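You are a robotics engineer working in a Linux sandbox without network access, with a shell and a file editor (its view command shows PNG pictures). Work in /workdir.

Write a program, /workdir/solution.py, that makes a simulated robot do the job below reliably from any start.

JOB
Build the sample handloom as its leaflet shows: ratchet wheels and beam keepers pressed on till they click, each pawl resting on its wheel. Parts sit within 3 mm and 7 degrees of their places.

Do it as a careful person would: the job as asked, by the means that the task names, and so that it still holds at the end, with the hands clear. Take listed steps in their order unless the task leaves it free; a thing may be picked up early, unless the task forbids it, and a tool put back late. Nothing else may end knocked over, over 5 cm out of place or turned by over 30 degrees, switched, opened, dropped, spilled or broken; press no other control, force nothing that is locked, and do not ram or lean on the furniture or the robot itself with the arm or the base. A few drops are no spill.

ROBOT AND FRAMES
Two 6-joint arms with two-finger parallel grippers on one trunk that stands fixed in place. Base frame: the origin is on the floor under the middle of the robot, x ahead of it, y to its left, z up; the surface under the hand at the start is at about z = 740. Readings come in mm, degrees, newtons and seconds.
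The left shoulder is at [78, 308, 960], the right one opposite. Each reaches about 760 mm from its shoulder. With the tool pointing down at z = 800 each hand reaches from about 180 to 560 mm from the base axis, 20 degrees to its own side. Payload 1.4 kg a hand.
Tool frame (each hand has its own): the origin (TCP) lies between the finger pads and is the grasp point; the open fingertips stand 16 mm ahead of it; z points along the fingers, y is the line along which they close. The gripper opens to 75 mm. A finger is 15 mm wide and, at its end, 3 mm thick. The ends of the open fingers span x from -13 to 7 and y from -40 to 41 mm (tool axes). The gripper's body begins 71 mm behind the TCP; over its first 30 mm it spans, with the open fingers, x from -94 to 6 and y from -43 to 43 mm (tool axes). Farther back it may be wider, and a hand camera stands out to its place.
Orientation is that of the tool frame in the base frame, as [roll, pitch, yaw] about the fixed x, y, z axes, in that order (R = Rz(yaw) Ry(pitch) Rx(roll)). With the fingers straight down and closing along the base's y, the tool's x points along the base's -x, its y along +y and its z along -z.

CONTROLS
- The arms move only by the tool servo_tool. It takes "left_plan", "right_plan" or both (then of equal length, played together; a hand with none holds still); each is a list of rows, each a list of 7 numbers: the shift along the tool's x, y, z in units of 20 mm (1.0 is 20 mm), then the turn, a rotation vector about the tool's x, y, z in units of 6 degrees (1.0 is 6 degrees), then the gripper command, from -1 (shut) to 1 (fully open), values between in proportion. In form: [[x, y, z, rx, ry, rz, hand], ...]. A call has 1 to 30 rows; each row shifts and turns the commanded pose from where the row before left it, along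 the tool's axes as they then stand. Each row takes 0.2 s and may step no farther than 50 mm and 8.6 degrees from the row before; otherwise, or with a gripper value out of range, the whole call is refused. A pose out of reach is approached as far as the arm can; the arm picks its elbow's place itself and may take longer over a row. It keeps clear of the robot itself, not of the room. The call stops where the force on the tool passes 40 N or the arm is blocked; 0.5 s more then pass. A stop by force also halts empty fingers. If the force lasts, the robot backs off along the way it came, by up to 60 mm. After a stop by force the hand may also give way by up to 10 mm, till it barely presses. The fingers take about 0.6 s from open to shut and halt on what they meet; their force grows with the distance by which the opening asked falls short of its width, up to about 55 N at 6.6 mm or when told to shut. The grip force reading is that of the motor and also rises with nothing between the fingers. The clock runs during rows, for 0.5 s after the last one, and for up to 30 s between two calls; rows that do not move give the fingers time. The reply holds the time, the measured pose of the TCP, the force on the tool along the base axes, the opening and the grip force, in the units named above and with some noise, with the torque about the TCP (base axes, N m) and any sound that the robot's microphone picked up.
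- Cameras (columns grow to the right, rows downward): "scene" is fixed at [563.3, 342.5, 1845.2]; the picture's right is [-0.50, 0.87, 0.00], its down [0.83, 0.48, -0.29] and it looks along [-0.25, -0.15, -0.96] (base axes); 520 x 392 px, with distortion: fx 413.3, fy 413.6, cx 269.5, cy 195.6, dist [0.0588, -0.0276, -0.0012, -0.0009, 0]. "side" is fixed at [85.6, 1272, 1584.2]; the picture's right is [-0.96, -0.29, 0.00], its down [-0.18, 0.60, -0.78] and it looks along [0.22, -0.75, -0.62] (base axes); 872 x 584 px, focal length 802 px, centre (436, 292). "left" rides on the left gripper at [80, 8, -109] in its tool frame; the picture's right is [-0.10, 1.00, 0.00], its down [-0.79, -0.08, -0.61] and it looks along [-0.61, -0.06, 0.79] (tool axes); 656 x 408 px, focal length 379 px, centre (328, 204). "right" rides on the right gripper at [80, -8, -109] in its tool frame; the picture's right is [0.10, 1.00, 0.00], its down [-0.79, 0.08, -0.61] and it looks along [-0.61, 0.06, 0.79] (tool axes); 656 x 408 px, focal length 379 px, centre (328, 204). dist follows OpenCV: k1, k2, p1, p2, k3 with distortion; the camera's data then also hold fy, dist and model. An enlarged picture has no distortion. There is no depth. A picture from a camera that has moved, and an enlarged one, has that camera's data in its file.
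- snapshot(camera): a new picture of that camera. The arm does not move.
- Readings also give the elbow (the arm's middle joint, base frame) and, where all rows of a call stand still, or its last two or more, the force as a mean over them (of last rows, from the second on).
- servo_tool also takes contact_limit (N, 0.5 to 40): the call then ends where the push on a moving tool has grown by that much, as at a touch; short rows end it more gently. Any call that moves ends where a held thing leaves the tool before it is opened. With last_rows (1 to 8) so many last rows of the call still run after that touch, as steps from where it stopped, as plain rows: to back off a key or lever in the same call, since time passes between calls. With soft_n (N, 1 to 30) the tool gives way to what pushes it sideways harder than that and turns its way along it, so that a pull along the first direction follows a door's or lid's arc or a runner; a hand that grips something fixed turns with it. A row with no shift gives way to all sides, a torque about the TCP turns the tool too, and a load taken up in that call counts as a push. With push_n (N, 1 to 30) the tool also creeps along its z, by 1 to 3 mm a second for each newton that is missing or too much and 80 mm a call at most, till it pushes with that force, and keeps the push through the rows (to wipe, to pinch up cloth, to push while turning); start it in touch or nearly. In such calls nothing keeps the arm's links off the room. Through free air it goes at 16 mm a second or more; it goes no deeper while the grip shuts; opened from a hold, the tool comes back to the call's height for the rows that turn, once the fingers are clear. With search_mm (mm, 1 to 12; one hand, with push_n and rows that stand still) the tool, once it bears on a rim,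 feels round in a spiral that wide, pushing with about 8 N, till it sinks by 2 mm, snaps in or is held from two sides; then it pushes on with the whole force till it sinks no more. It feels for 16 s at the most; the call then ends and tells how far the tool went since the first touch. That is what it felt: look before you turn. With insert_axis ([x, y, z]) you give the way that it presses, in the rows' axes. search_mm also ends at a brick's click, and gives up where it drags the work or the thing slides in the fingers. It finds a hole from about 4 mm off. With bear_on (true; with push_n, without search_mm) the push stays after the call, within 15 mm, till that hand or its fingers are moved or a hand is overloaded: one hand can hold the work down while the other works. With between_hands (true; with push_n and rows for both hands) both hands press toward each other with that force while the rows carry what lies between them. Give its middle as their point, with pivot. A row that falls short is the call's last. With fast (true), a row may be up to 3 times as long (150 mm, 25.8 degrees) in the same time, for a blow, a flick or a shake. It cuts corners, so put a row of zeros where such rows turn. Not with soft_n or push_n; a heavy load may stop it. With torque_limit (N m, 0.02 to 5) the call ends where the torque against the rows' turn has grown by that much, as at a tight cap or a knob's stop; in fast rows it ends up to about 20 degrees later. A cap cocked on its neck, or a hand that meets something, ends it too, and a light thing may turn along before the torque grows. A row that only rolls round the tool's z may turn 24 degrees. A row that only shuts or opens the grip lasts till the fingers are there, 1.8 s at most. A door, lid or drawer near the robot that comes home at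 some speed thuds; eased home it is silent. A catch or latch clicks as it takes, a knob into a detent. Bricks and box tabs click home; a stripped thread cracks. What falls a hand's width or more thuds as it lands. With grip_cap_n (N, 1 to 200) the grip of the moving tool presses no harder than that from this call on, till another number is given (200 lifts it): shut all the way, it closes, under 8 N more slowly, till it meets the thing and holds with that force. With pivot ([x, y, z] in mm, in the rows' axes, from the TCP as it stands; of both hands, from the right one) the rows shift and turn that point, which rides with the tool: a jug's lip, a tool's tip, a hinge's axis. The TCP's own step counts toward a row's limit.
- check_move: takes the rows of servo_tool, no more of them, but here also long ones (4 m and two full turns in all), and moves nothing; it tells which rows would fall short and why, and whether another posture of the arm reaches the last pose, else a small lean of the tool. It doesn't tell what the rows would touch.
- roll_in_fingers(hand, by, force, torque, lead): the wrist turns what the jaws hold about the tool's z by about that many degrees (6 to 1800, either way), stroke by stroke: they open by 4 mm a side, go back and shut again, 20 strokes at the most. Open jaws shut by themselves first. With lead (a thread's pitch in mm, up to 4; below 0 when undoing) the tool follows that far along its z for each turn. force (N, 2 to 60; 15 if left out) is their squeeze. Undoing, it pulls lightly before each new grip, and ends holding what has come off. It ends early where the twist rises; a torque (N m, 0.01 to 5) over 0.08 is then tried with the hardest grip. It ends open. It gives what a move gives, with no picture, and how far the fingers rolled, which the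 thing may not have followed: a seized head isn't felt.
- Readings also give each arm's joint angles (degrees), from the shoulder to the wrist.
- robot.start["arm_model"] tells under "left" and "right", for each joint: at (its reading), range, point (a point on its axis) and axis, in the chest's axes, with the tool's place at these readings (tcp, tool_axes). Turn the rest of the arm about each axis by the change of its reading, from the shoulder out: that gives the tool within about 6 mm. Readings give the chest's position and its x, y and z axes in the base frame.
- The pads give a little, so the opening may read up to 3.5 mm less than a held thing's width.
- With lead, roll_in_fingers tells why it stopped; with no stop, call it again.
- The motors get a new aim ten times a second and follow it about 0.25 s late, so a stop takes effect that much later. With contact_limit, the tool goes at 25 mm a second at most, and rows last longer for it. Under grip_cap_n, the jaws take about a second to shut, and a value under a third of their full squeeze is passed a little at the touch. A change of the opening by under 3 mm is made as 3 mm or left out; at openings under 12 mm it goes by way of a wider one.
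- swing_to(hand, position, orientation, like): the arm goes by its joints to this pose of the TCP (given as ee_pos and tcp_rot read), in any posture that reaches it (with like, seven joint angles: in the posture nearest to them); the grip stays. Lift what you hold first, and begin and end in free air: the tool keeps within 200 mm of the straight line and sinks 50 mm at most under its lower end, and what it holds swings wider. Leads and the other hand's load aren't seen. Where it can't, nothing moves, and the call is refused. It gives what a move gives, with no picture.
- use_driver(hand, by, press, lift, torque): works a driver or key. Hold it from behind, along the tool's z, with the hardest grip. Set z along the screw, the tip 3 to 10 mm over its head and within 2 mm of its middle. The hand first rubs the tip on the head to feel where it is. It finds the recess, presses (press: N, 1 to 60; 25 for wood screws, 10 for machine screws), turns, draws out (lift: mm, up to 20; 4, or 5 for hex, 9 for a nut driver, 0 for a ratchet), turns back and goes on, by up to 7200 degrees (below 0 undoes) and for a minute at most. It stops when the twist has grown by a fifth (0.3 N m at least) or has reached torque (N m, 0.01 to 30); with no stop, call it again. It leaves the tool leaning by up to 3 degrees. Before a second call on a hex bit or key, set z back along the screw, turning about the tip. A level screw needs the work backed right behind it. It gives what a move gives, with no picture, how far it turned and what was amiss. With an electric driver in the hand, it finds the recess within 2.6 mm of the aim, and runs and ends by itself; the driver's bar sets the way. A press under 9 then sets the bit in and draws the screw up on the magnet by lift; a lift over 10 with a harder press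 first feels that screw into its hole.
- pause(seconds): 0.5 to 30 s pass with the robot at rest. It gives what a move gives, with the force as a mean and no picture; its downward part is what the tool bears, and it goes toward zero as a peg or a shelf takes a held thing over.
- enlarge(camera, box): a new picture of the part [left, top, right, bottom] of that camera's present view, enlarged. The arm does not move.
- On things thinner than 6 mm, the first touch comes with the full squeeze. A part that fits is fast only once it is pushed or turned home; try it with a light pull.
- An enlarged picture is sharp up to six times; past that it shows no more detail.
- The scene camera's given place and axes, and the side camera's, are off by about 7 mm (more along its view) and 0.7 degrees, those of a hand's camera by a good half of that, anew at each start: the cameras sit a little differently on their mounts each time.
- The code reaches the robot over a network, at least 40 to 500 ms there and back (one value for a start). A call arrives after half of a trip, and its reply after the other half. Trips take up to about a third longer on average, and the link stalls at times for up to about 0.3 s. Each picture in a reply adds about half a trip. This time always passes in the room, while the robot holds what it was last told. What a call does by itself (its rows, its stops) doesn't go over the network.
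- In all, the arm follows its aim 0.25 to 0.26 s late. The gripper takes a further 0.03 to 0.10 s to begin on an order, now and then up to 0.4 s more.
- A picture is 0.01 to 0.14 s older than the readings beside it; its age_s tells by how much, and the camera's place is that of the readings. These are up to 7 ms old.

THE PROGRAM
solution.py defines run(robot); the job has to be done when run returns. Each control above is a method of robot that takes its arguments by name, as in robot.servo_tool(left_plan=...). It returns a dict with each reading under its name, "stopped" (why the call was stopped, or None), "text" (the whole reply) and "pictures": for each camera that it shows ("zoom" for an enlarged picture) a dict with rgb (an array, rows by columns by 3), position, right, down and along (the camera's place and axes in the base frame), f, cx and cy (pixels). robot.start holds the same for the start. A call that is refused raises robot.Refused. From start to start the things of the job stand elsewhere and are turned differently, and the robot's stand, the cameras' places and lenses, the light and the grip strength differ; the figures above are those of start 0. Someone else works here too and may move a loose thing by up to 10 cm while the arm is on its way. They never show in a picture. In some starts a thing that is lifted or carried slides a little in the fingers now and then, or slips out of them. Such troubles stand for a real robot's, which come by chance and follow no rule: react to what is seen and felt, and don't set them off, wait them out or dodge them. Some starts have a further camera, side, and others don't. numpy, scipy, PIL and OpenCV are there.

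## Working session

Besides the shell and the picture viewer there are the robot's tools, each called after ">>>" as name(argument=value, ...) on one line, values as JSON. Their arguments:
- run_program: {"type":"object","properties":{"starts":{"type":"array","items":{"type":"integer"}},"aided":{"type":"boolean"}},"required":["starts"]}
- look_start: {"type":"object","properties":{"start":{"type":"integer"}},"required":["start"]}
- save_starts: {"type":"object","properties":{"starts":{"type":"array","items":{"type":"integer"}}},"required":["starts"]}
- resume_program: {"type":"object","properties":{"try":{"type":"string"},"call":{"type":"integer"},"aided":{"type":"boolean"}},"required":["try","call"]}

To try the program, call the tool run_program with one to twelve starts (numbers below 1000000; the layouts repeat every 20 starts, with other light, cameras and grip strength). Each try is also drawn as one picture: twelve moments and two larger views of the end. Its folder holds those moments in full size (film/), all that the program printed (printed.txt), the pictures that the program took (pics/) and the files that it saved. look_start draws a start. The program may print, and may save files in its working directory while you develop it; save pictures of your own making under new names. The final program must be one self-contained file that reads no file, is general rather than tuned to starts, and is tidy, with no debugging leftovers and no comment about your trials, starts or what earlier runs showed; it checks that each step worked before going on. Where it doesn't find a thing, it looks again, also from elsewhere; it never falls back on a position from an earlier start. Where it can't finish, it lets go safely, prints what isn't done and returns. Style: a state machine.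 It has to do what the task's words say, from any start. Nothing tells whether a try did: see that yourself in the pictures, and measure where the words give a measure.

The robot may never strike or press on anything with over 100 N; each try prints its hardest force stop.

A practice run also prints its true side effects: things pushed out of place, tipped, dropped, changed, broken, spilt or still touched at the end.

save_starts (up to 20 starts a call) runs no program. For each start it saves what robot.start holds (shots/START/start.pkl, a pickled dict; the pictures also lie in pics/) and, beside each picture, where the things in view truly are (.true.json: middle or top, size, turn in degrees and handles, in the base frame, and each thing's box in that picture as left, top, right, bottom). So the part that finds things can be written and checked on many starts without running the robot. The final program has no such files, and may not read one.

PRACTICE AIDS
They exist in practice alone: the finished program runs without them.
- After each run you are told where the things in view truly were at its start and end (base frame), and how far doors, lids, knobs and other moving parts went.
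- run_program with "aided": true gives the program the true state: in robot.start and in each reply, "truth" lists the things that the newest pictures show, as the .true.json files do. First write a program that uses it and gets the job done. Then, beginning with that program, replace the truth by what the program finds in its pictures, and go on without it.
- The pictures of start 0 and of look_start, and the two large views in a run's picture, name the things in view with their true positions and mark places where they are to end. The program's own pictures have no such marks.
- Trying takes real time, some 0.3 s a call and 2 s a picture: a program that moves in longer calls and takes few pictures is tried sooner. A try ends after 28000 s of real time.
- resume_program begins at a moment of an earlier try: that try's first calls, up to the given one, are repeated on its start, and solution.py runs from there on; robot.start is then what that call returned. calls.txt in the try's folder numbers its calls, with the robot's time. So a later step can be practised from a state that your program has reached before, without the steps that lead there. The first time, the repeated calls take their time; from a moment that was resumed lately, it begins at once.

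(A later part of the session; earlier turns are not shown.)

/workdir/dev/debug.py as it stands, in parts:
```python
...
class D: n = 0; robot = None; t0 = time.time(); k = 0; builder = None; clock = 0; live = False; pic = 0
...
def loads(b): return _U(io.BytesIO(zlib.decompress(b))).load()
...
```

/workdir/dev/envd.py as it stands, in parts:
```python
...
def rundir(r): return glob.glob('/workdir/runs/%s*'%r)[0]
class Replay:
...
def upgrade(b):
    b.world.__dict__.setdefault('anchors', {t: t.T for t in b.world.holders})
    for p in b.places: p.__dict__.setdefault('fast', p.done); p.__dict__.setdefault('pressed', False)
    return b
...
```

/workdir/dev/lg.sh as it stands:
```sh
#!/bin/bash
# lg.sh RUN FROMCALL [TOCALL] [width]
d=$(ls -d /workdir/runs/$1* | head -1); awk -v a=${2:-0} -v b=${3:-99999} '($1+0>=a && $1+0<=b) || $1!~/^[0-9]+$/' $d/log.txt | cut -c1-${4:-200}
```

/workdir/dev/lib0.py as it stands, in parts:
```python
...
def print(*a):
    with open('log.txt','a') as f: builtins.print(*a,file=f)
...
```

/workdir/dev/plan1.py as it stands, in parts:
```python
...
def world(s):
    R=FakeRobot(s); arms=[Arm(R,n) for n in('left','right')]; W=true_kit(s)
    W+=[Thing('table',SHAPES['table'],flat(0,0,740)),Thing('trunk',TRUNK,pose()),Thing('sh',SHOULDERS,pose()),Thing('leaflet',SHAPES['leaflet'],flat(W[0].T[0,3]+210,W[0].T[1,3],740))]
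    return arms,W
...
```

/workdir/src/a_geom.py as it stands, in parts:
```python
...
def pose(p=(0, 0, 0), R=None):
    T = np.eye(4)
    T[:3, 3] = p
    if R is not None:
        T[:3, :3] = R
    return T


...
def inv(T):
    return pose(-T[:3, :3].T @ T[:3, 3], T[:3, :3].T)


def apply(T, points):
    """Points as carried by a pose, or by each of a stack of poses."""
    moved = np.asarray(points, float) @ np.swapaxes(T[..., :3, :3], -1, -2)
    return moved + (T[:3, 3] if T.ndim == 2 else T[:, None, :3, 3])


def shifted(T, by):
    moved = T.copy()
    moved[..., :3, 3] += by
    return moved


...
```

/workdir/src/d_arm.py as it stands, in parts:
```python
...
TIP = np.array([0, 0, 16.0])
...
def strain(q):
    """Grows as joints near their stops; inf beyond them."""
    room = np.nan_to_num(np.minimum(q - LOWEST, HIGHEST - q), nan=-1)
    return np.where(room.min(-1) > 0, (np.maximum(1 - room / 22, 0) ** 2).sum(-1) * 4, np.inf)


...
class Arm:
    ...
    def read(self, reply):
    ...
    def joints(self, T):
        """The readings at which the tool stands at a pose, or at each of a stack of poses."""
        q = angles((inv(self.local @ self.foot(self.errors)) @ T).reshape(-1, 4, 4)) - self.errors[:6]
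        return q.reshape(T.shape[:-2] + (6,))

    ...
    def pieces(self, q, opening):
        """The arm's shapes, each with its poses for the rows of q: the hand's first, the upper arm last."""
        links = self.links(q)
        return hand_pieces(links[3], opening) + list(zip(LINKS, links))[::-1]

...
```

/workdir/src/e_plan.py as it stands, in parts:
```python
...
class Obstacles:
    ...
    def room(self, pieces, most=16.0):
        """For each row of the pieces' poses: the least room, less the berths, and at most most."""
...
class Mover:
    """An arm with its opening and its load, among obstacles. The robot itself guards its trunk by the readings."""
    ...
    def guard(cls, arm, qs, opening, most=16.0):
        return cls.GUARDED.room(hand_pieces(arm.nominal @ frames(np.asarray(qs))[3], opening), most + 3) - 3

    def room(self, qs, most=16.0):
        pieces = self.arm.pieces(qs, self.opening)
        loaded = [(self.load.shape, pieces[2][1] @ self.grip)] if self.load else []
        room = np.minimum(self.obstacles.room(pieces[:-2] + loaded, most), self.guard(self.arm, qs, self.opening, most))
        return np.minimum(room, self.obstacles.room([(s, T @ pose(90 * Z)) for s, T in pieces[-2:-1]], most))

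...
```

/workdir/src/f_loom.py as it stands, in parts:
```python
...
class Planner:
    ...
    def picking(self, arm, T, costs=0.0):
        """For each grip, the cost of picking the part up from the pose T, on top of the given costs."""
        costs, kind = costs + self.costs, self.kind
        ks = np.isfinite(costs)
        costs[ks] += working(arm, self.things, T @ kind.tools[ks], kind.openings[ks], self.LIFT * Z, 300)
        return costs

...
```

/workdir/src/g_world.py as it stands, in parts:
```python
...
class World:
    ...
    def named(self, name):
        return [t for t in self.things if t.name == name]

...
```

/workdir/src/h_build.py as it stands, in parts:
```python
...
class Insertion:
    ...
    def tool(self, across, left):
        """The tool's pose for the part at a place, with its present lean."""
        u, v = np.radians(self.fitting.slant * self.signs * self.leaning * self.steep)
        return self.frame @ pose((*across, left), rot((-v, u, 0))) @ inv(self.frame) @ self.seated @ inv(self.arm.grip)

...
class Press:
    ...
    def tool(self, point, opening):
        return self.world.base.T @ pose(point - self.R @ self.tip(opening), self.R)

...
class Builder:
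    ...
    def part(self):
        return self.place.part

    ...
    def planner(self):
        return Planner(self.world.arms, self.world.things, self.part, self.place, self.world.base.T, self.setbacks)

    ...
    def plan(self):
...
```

```bash
cd /workdir; cp -r src src_old9; for s in 20 21 22 23 26 29 31 32 34 36 38 39; do echo "$s: $(grep ATTEMPT runs/047_start$s/log.txt | grep False | awk '{print $1,$3}' | tr '\n' ' ') W=$(grep -c ' W sc' runs/047_start$s/log.txt) $(tail -1 runs/047_start$s/log.txt)"; done; bash dev/lg.sh 047_start20 555 610 150 | grep -v "fit \|^[0-9]* *[LB][0-9 ]" | head -24;  bash dev/lg.sh 047_start39 620 660 150 | grep -v "^[0-9]* *[LB][0-9 ]" | head -16
```

```text
20: 351 rail  W=2 604 END clock 786 real 752
21:  W=2 1315 END clock 1827 real 1616
22: 138 plain 1445 heddle  W=3 1603 END clock 2517 real 2022
23: 212 post 286 post 515 rail  W=1 1180 END clock 1657 real 1428
26: 1331 heddle  W=3 1464 END clock 2004 real 1685
29: 412 rail 526 rail 577 rail 608 rail 1455 pawl  W=2 1706 END clock 2358 real 2017
31: 219 pinned 585 rail 1676 heddle  W=4 1871 END clock 2799 real 2275
32: 335 rail 442 rail 501 rail 545 rail 574 rail 626 rail 854 wheel 1633 heddle 1668 heddle 1757 shuttle  W=2 1827 END clock 2428 real 2124
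34: 500 rail 912 keeper  W=3 1654 END clock 2289 real 1992
36: 1506 heddle  W=4 1643 END clock 2319 real 1993
38: 61 plain  W=2 875 END clock 1308 real 1160
39: 115 plain  W=1 654 END clock 826 real 817
555 == grasp wheel clock 737 real 706
562 == weigh wheel clock 746 real 710
563 == plan wheel clock 746 real 710
563    PLAN wheel 8.4 [('right', 'pass'), ('left', 'place')]
563 == offer wheel clock 746 real 711
565 == spot wheel clock 752 real 715
572 == grasp wheel clock 761 real 723
579 == weigh wheel clock 770 real 728
580 == plan wheel clock 770 real 729
580    PLAN wheel inf []
580    SETBACK there is no way to bring the wheel to its place
580 == recover wheel clock 770 real 730
587 == weigh wheel clock 775 real 736
588 == plan wheel clock 775 real 737
588    PLAN wheel inf []
588    SETBACK there is no way to bring the wheel to its place
588 == recover wheel clock 775 real 737
595 == weigh wheel clock 781 real 744
596 == plan wheel clock 781 real 744
596    PLAN wheel inf []
596    SETBACK there is no way to bring the wheel to its place
596 == recover wheel clock 781 real 745
603 == weigh wheel clock 786 real 751
604 == plan wheel clock 786 real 751
620    fit 85  sc 90 cam [ 1.  -1.1  1. ] 0.3 | warp beam 0.90/162 [1.2 0.1 0.3] 0.3 | fittings tray 0.81/130 [-0.5  0.3  0. ] 0.3 | base 0.66/35  0.3
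620 == grasp warp beam clock 794 real 780
628 == weigh warp beam clock 803 real 785
629    fit 86  sc 88 cam [-0.5 -0.3 -4. ] 0.3 | fittings tray 0.95/113 [0.6 2.9 0. ] 0.3 | base 0.65/48 [-0.4 -2.3  0. ] 0.0 | plain side 1.00/1  | wa
629 == plan warp beam clock 803 real 786
629    PLAN warp beam inf []
629    SETBACK there is no way to bring the warp beam to its place
629 == recover warp beam clock 803 real 788
635    fit 87  sc 201 cam [-0.  0.  0.] 0.0 | fittings tray 0.90/259 [ 0.4 -4.7  0. ] 0.3 | shuttle 0.56/99 [ 0.5 -4.7  0. ] 0.3 | wheel 0.91/46  | wh
636    fit 88  sc 262 cam [-0.  0.  0.] 0.0 | base 0.75/134 [0.9 1.3 0. ] 0.0 | cloth beam 0.74/152 [0.8 1.3 0. ] 0.0 | plain side 0.96/221  | pinned 
637    fit 89  sc 129 cam [-0.  0.  0.] 0.0 | frame tray 0.81/259 [-0.2 -0.4  0. ] 0.2 | heddle 0.90/178 [ 0.1 -0.4  0. ] 0.2 0.1s
637 == weigh warp beam clock 812 real 795
638    fit 90  sc 112 cam [-1.1  0.2  2.4] 0.2 | fittings tray 0.63/134 [ 0.7 -0.   0. ] 0.3 | base 0.83/107 [-0.9 -0.9  0. ] 0.2 | plain side 1.00/23
638 == plan warp beam clock 812 real 796
638    PLAN warp beam inf []
638    SETBACK there is no way to bring the warp beam to its place
```

```bash
cd /workdir; cat > dev/t.py <<'EOF'
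exec(open('/workdir/dev/envd.py').read())
D.quiet=True
def ld(run,n,name): D.robot=Replay(run,n); return loads(open(glob.glob(rundir(run)+'/state%04d_%s.pk'%(n,name))[0],'rb').read())[0]
def why(arm,things,tool,opening,away):
    for tag,T in (('at',tool),('back',tool@pose(-45*Z)),('away',shifted(tool,away))):
        q=arm.joints(T); s=''
        if np.isfinite(q).all():
            rs=sorted((Mover(arm,[t],opening).obstacles.room(arm.pieces([q],opening)[:-1])[0],t.name) for t in things)[:2]
            s='%s guard %.1f'%([(round(float(r),1),n) for r,n in rs],Mover.guard(arm,[q],opening)[0])
        print('  ',tag,q,'%.1f'%strain(q),s)
for run,n0,n1 in (('047_start20',563,580),('047_start39',None,629)):
    if n0 is None: n0=sorted(int(f.split('state')[1][:4]) for f in glob.glob(rundir(run)+'/state*_plan.pk') if int(f.split('state')[1][:4])<n1)[-1]
    for n in (n0,n1):
        b=ld(run,n,'plan'); P=b.planner(); h=b.held
        print(run,n,{a.name:(int(np.isfinite(c).sum()),round(float(c.min()),1)) for a,c in P.last_costs.items()},h and h.arm.name,[a.errors for a in b.world.arms])
        if n==n0: c,legs=P.plan(h); print(c,[(l.arm.name,l.ending) for l in legs]); L=legs[-1]; E=L.end
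        why([a for a in b.world.arms if a.name==L.arm.name][0],P.things,shifted(E,P.short)@L.tool,L.opening,P.out)
EOF
python3 dev/t.py
```

```text
047_start20 563 {'left': (64, 2.4), 'right': (0, inf)} right [array([  0.8,   0.3,   0. ,  -2. ,  -3.2,  -2.7, -16.8,   9.3,   0.8,   0.4,  -0.3]), array([  0.2,   0.2,  -0.9,  -2.6,  -0.4,   3.9, -22.3,  12.8,   0.3,  -0.3,  -0. ])]
   PLAN wheel 8.4 [('right', 'pass'), ('left', 'place')]
8.364380049187554 [('right', 'pass'), ('left', 'place')]
   at [ -1.7  -8.6 149.6  40.9   2.8  94.4] 0.0 [(2.0, 'pinned side'), (4.3, 'cloth beam')] guard 16.0
   back [ -1.6 -15.3 142.8  54.5   2.8  94.3] 0.0 [(16.0, 'base'), (16.0, 'cloth beam')] guard 16.0
   away [ -2.1 -16.5 155.4  43.1   2.8  94.8] 0.5 [(1.5, 'trunk'), (14.5, 'cloth beam')] guard 7.0
047_start20 580 {'left': (64, 2.4), 'right': (0, inf)} left [array([  0.8,   0.3,   0. ,  -2. ,  -3.2,  -2.7, -16.8,   9.3,   0.8,   0.4,  -0.3]), array([  0.2,   0.2,  -0.9,  -2.6,  -0.4,   3.9, -22.3,  12.8,   0.3,  -0.3,  -0. ])]
   at [ -1.7  -8.6 149.6  40.9   2.8  94.5] 0.0 [(2.8, 'pinned side'), (4.2, 'cloth beam')] guard 16.0
   back [ -1.6 -15.3 142.8  54.5   2.8  94.4] 0.0 [(16.0, 'base'), (16.0, 'cloth beam')] guard 16.0
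   away [ -2.2 -16.5 155.4  43.1   2.8  94.9] 0.5 [(1.5, 'trunk'), (15.5, 'cloth beam')] guard 7.0
047_start39 610 {'left': (144, 0.5), 'right': (0, inf)} None [array([-0.3,  0.6, -0.3,  0.6,  1. ,  1. , -3.3,  5.7, -1.5,  0.1, -0.6]), array([-0.1, -0. , -0.1, -0.6, -1.3, -1.9, -8.7,  3.4,  0.7, -0.2,  0.1])]
   PLAN warp beam 4.2 [('left', 'place')]
4.172722542038917 [('left', 'place')]
   at [-30.   45.3  80.   54.3  -1.5  28.2] 0.0 [(0.9, 'rail'), (12.5, 'plain side')] guard 16.0
   back [-29.9  42.1  75.   62.6  -1.5  28.1] 0.0 [(10.4, 'rail'), (16.0, 'base')] guard 16.0
   away [-29.9  41.2  72.3  66.1  -1.5  28.1] 0.0 [(16.0, 'base'), (16.0, 'cloth beam')] guard 16.0
047_start39 629 {'left': (72, 0.5), 'right': (0, inf)} left [array([-0.3,  0.7, -0.3,  0.6,  1. ,  1. , -3.3,  5.6, -1.5,  0.1, -0.7]), array([-0.1, -0. , -0.1, -0.6, -1.3, -1.9, -8.7,  3.4,  0.7, -0.2,  0.1])]
   at [-30.2  45.3  79.5  54.8  -1.9  28.1] 0.0 [(1.6, 'rail'), (12.6, 'plain side')] guard 16.0
   back [-30.1  42.1  74.3  63.1  -1.9  28.1] 0.0 [(10.9, 'rail'), (16.0, 'base')] guard 16.0
   away [-30.   41.2  71.6  66.7  -1.9  28. ] 0.0 [(16.0, 'base'), (16.0, 'cloth beam')] guard 16.0
```

View /workdir/runs/047_start36/film.png

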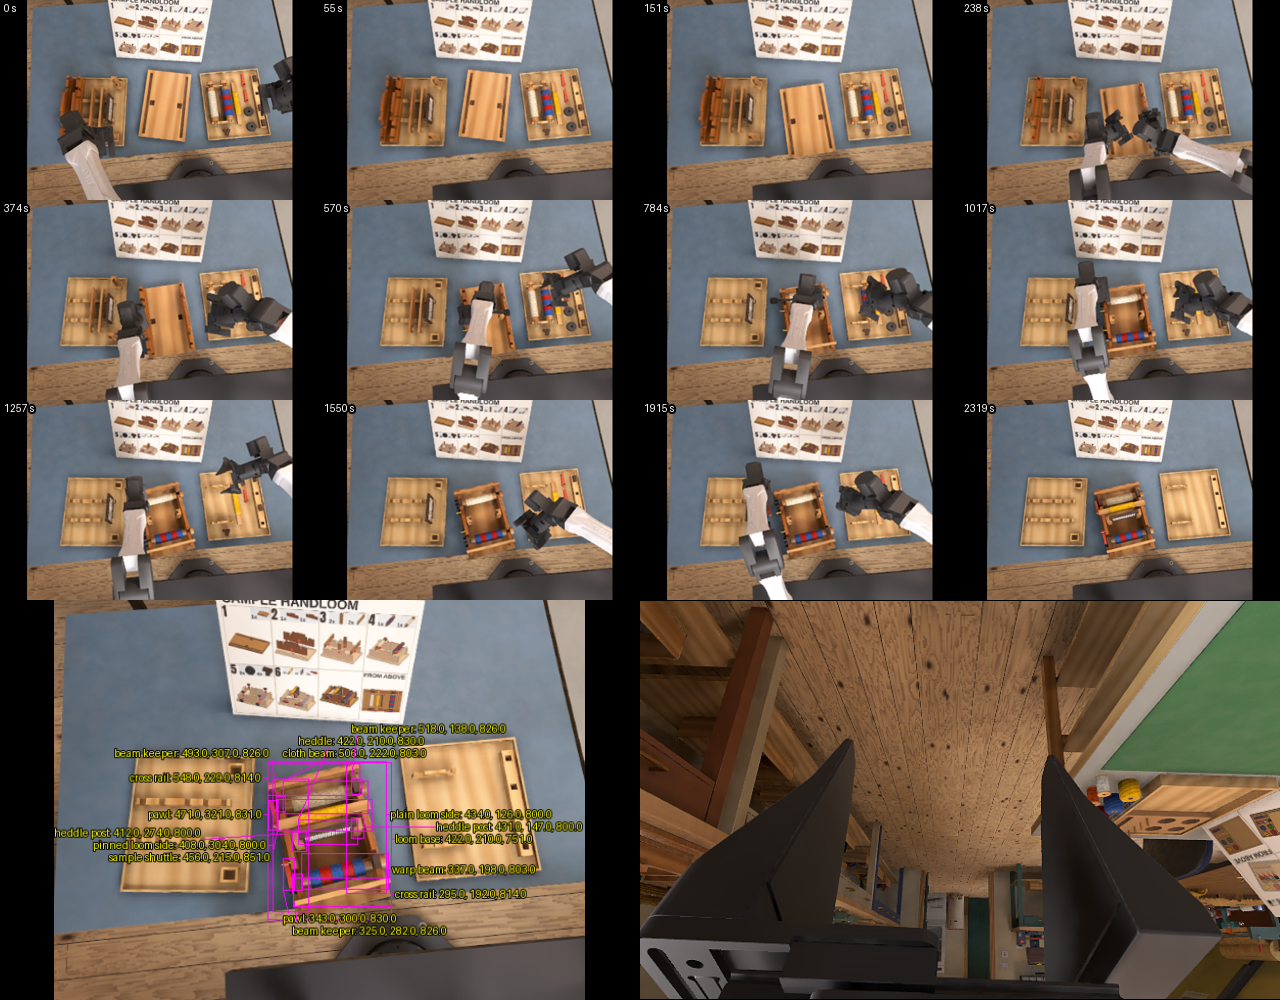

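```bash
cd /workdir; cat >> dev/envd.py <<'EOF'
def ld(run,n,name): D.robot=Replay(run,n); return upgrade(loads(open(glob.glob(rundir(run)+'/state%04d_%s.pk'%(n,name))[0],'rb').read())[0])
def why(arm,things,tool,opening,away):
    for tag,T in (('at',tool),('back',tool@pose(-45*Z)),('away',shifted(tool,away))):
        q=arm.joints(T); s=''
        if np.isfinite(q).all():
            rs=sorted((Mover(arm,[t],opening).obstacles.room(arm.pieces([q],opening)[:-1])[0],t.name) for t in things)[:2]
            s='%s guard %.1f'%([(round(float(r),1),n) for r,n in rs],Mover.guard(arm,[q],opening)[0])
        print('  ',tag,q,'%.1f'%strain(q),s)
EOF
for s in 23 38; do grep -n "EXAMINE\|ident\|PLAN keeper\|SETB" runs/047_start$s/log.txt | tail -12 | cut -c1-170; ls runs/047_start$s | grep z_id; done
```

```text
978:1124    ident 7s [(90, 95), (111, 113), (134, 139)]
979:1124    EXAMINE ('0.90', 'from', array([ 514.7, -192.9,  757. ]), 'to', array([ 516. , -195. ,  746.2]), 'up', [0.0, -1.0, -0.01])
981:1124    PLAN keeper inf []
982:1124    SETBACK there is no way to bring the keeper to its place
991:1140    ident 5s [(88, 93), (114, 121), (134, 136)]
992:1140    EXAMINE ('0.83', 'from', array([ 516. , -195. ,  746.2]), 'to', array([ 516.3, -195.2,  745.7]), 'up', [0.0, -1.0, 0.01])
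994:1140    PLAN keeper inf []
995:1140    SETBACK there is no way to bring the keeper to its place
1004:1156    ident 5s [(85, 91), (128, 132), (134, 137)]
1005:1156    EXAMINE ('0.71', 'from', array([ 516.3, -195.2,  745.7]), 'to', array([ 516.5, -195.4,  745.2]), 'up', [0.01, -1.0, 0.01])
1007:1156    PLAN keeper 60.7 [('right', 'put down')]
1015:1171    PLAN keeper 53.3 [('right', 'put down')]
z_id1116.jpg
z_id1124.jpg
z_id1140.jpg
z_id1156.jpg
705:832    ident 10s [(95, 110), (104, 121), (93, 107)]
706:832    EXAMINE ('0.82', 'from', array([ 192.9, -130.3,  762.5]), 'to', array([ 192.6, -140.1,  754.3]), 'up', [0.17, 0.99, 0.0])
708:832    PLAN keeper inf []
709:832    SETBACK there is no way to bring the keeper to its place
718:854    ident 5s [(94, 109), (104, 122), (97, 111)]
719:854    EXAMINE ('0.73', 'from', array([ 192.7, -140.2,  754.3]), 'to', array([ 192.6, -140.2,  754.4]), 'up', [0.17, 0.99, -0.0])
721:854    PLAN keeper inf []
722:854    SETBACK there is no way to bring the keeper to its place
731:875    ident 6s [(93, 109), (107, 122), (95, 110)]
732:875    EXAMINE ('0.66', 'from', array([ 192.8, -140.1,  754.4]), 'to', array([ 192.6, -140.1,  754.5]), 'up', [0.17, 0.99, -0.0])
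734:875    PLAN keeper inf []
735:875    SETBACK there is no way to bring the keeper to its place
z_id0819.jpg
z_id0832.jpg
z_id0854.jpg
z_id0875.jpg
```

```bash
cd /workdir; cat > dev/t.py <<'EOF'
exec(open('/workdir/dev/envd.py').read())
D.quiet=True
for run,n in (('047_start23',1124),('047_start38',832)):
    b=ld(run,n,'plan'); P=b.planner(); K=P.kind; part=b.part
    tray=b.world.named('fittings tray')[0]
    print(run,'in tray',(inv(tray.T)@part.T)[:3,3],'axes',(inv(tray.T)@part.T)[:3,:3].round(2).tolist(),{a.name:(int(np.isfinite(c).sum()),round(float(c.min()),1)) for a,c in P.last_costs.items()})
    for arm in b.world.arms:
        c=P.picking(arm,part.T); print(arm.name,'pickable',np.isfinite(c).sum())
        tools=part.T@K.tools
        qs=[arm.joints(T) for T in (tools,tools@pose(-45*Z),shifted(tools,45*Z))]; ok=np.isfinite(sum(strain(q) for q in qs))
        if not ok.any(): continue
        ks=np.flatnonzero(ok); room=Mover(arm,P.things,np.tile(K.openings[ks],3)).room(np.vstack([q[ks] for q in qs]),8.).reshape(3,-1).min(0)
        for i in np.argsort(-room)[:4]:
            k=ks[i]; print(' k',k,'w',K.widths[k],'room %.1f'%room[i],'z',tools[k][:3,2].round(2).tolist(),'tipz %.1f'%apply(tools[k],TIP)[2],'fits',K.fits[k])
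        why(arm,P.things,tools[ks[room.argmax()]],K.openings[ks[room.argmax()]],45*Z)
EOF
python3 dev/t.py; python3 - <<'EOF'
import cv2,numpy as np
a=cv2.imread('/workdir/runs/047_start23/z_id1124.jpg'); b=cv2.imread('/workdir/runs/047_start38/z_id0832.jpg'); w=min(a.shape[1],b.shape[1])
cv2.imwrite('/workdir/v/a.png',cv2.resize(np.vstack([a[:,:w],b[:,:w]]),None,fx=.8,fy=.8))
EOF
```

```text
047_start23 in tray [ 175.7 -114.2    6.2] axes [[-0.74, -0.0, 0.67], [-0.67, 0.0, -0.74], [0.0, -1.0, -0.01]] {'left': (76, 0.2), 'right': (0, inf)}
left pickable 0
 k 689 w 12 room -8.4 z [0.5, -0.71, -0.5] tipz 749.3 fits False
 k 224 w 12 room -8.4 z [0.5, -0.71, -0.5] tipz 749.3 fits False
 k 212 w 12 room -12.3 z [0.5, -0.71, -0.5] tipz 743.3 fits False
 k 701 w 12 room -12.3 z [0.5, -0.71, -0.5] tipz 743.3 fits False
   at [-46.6  66.7  71.9 -20.2  -7.2  -8.5] 0.0 [(-19.7, 'shuttle'), (-19.4, 'table')] guard 16.0
   back [-45.9  56.1  88.2 -25.9  -7.8  -8.9] 0.0 [(-8.4, 'fittings tray'), (-6.1, 'shuttle')] guard 16.0
   away [-46.6  60.5  72.8 -14.9  -7.2  -8.5] 0.0 [(-8.2, 'shuttle'), (-2.7, 'fittings tray')] guard 16.0
right pickable 0
 k 632 w 30 room 0.7 z [-0.15, 0.21, -0.96] tipz 749.2 fits True
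 k 205 w 30 room 0.7 z [-0.15, 0.21, -0.96] tipz 749.2 fits True
 k 658 w 30 room 0.6 z [-0.15, 0.21, -0.96] tipz 743.2 fits True
 k 179 w 30 room 0.6 z [-0.15, 0.21, -0.96] tipz 743.2 fits True
   at [  2.9  65.9  55.3  61.1  12.  -54.8] 0.0 [(0.7, 'fittings tray'), (7.9, 'table')] guard 16.0
   back [  1.7  65.1  46.9  70.6  11.8 -53.6] 0.3 [(16.0, 'base'), (16.0, 'cloth beam')] guard 16.0
   away [  2.9  62.4  51.8  68.2  12.  -54.8] 0.1 [(16.0, 'base'), (16.0, 'cloth beam')] guard 16.0
047_start38 in tray [-138.9 -112.8   14.3] axes [[0.99, -0.17, -0.0], [-0.0, 0.0, -1.0], [0.17, 0.99, 0.0]] {'left': (84, 0.2), 'right': (16, 1.6)}
left pickable 0
 k 301 w 29 room 0.3 z [-0.0, -0.0, -1.0] tipz 754.7 fits False
 k 377 w 29 room 0.1 z [-0.0, -0.0, -1.0] tipz 755.2 fits False
 k 453 w 29 room -0.6 z [-0.0, -0.0, -1.0] tipz 755.8 fits False
 k 299 w 29 room -0.9 z [-0.18, -0.01, -0.98] tipz 754.7 fits False
   at [-68.3  56.6  67.2  55.2  -1.6  64.3] 0.0 [(0.3, 'fittings tray'), (2.8, 'trunk')] guard 8.7
   back [-68.2  53.   63.4  62.6  -1.6  64.2] 0.0 [(14.3, 'trunk'), (16.0, 'base')] guard 13.5
   away [-68.2  53.   63.4  62.6  -1.6  64.2] 0.0 [(14.2, 'trunk'), (16.0, 'base')] guard 13.4
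right pickable 0
 k 377 w 29 room 0.1 z [-0.0, -0.0, -1.0] tipz 755.2 fits False
 k 301 w 29 room -0.0 z [-0.0, -0.0, -1.0] tipz 754.7 fits False
 k 453 w 29 room -0.6 z [-0.0, -0.0, -1.0] tipz 755.8 fits False
 k 299 w 29 room -0.9 z [-0.18, -0.01, -0.98] tipz 754.7 fits False
   at [ 42.1  12.1 144.9  19.5   2.1 -41.8] 0.0 [(0.1, 'fittings tray'), (3.3, 'trunk')] guard 0.4
   back [ 42.    3.2 140.9  32.4   2.1 -41.7] 0.0 [(16.0, 'base'), (16.0, 'cloth beam')] guard 12.9
   away [ 42.    3.1 141.   32.4   2.1 -41.7] 0.0 [(16.0, 'base'), (16.0, 'cloth beam')] guard 12.8
```

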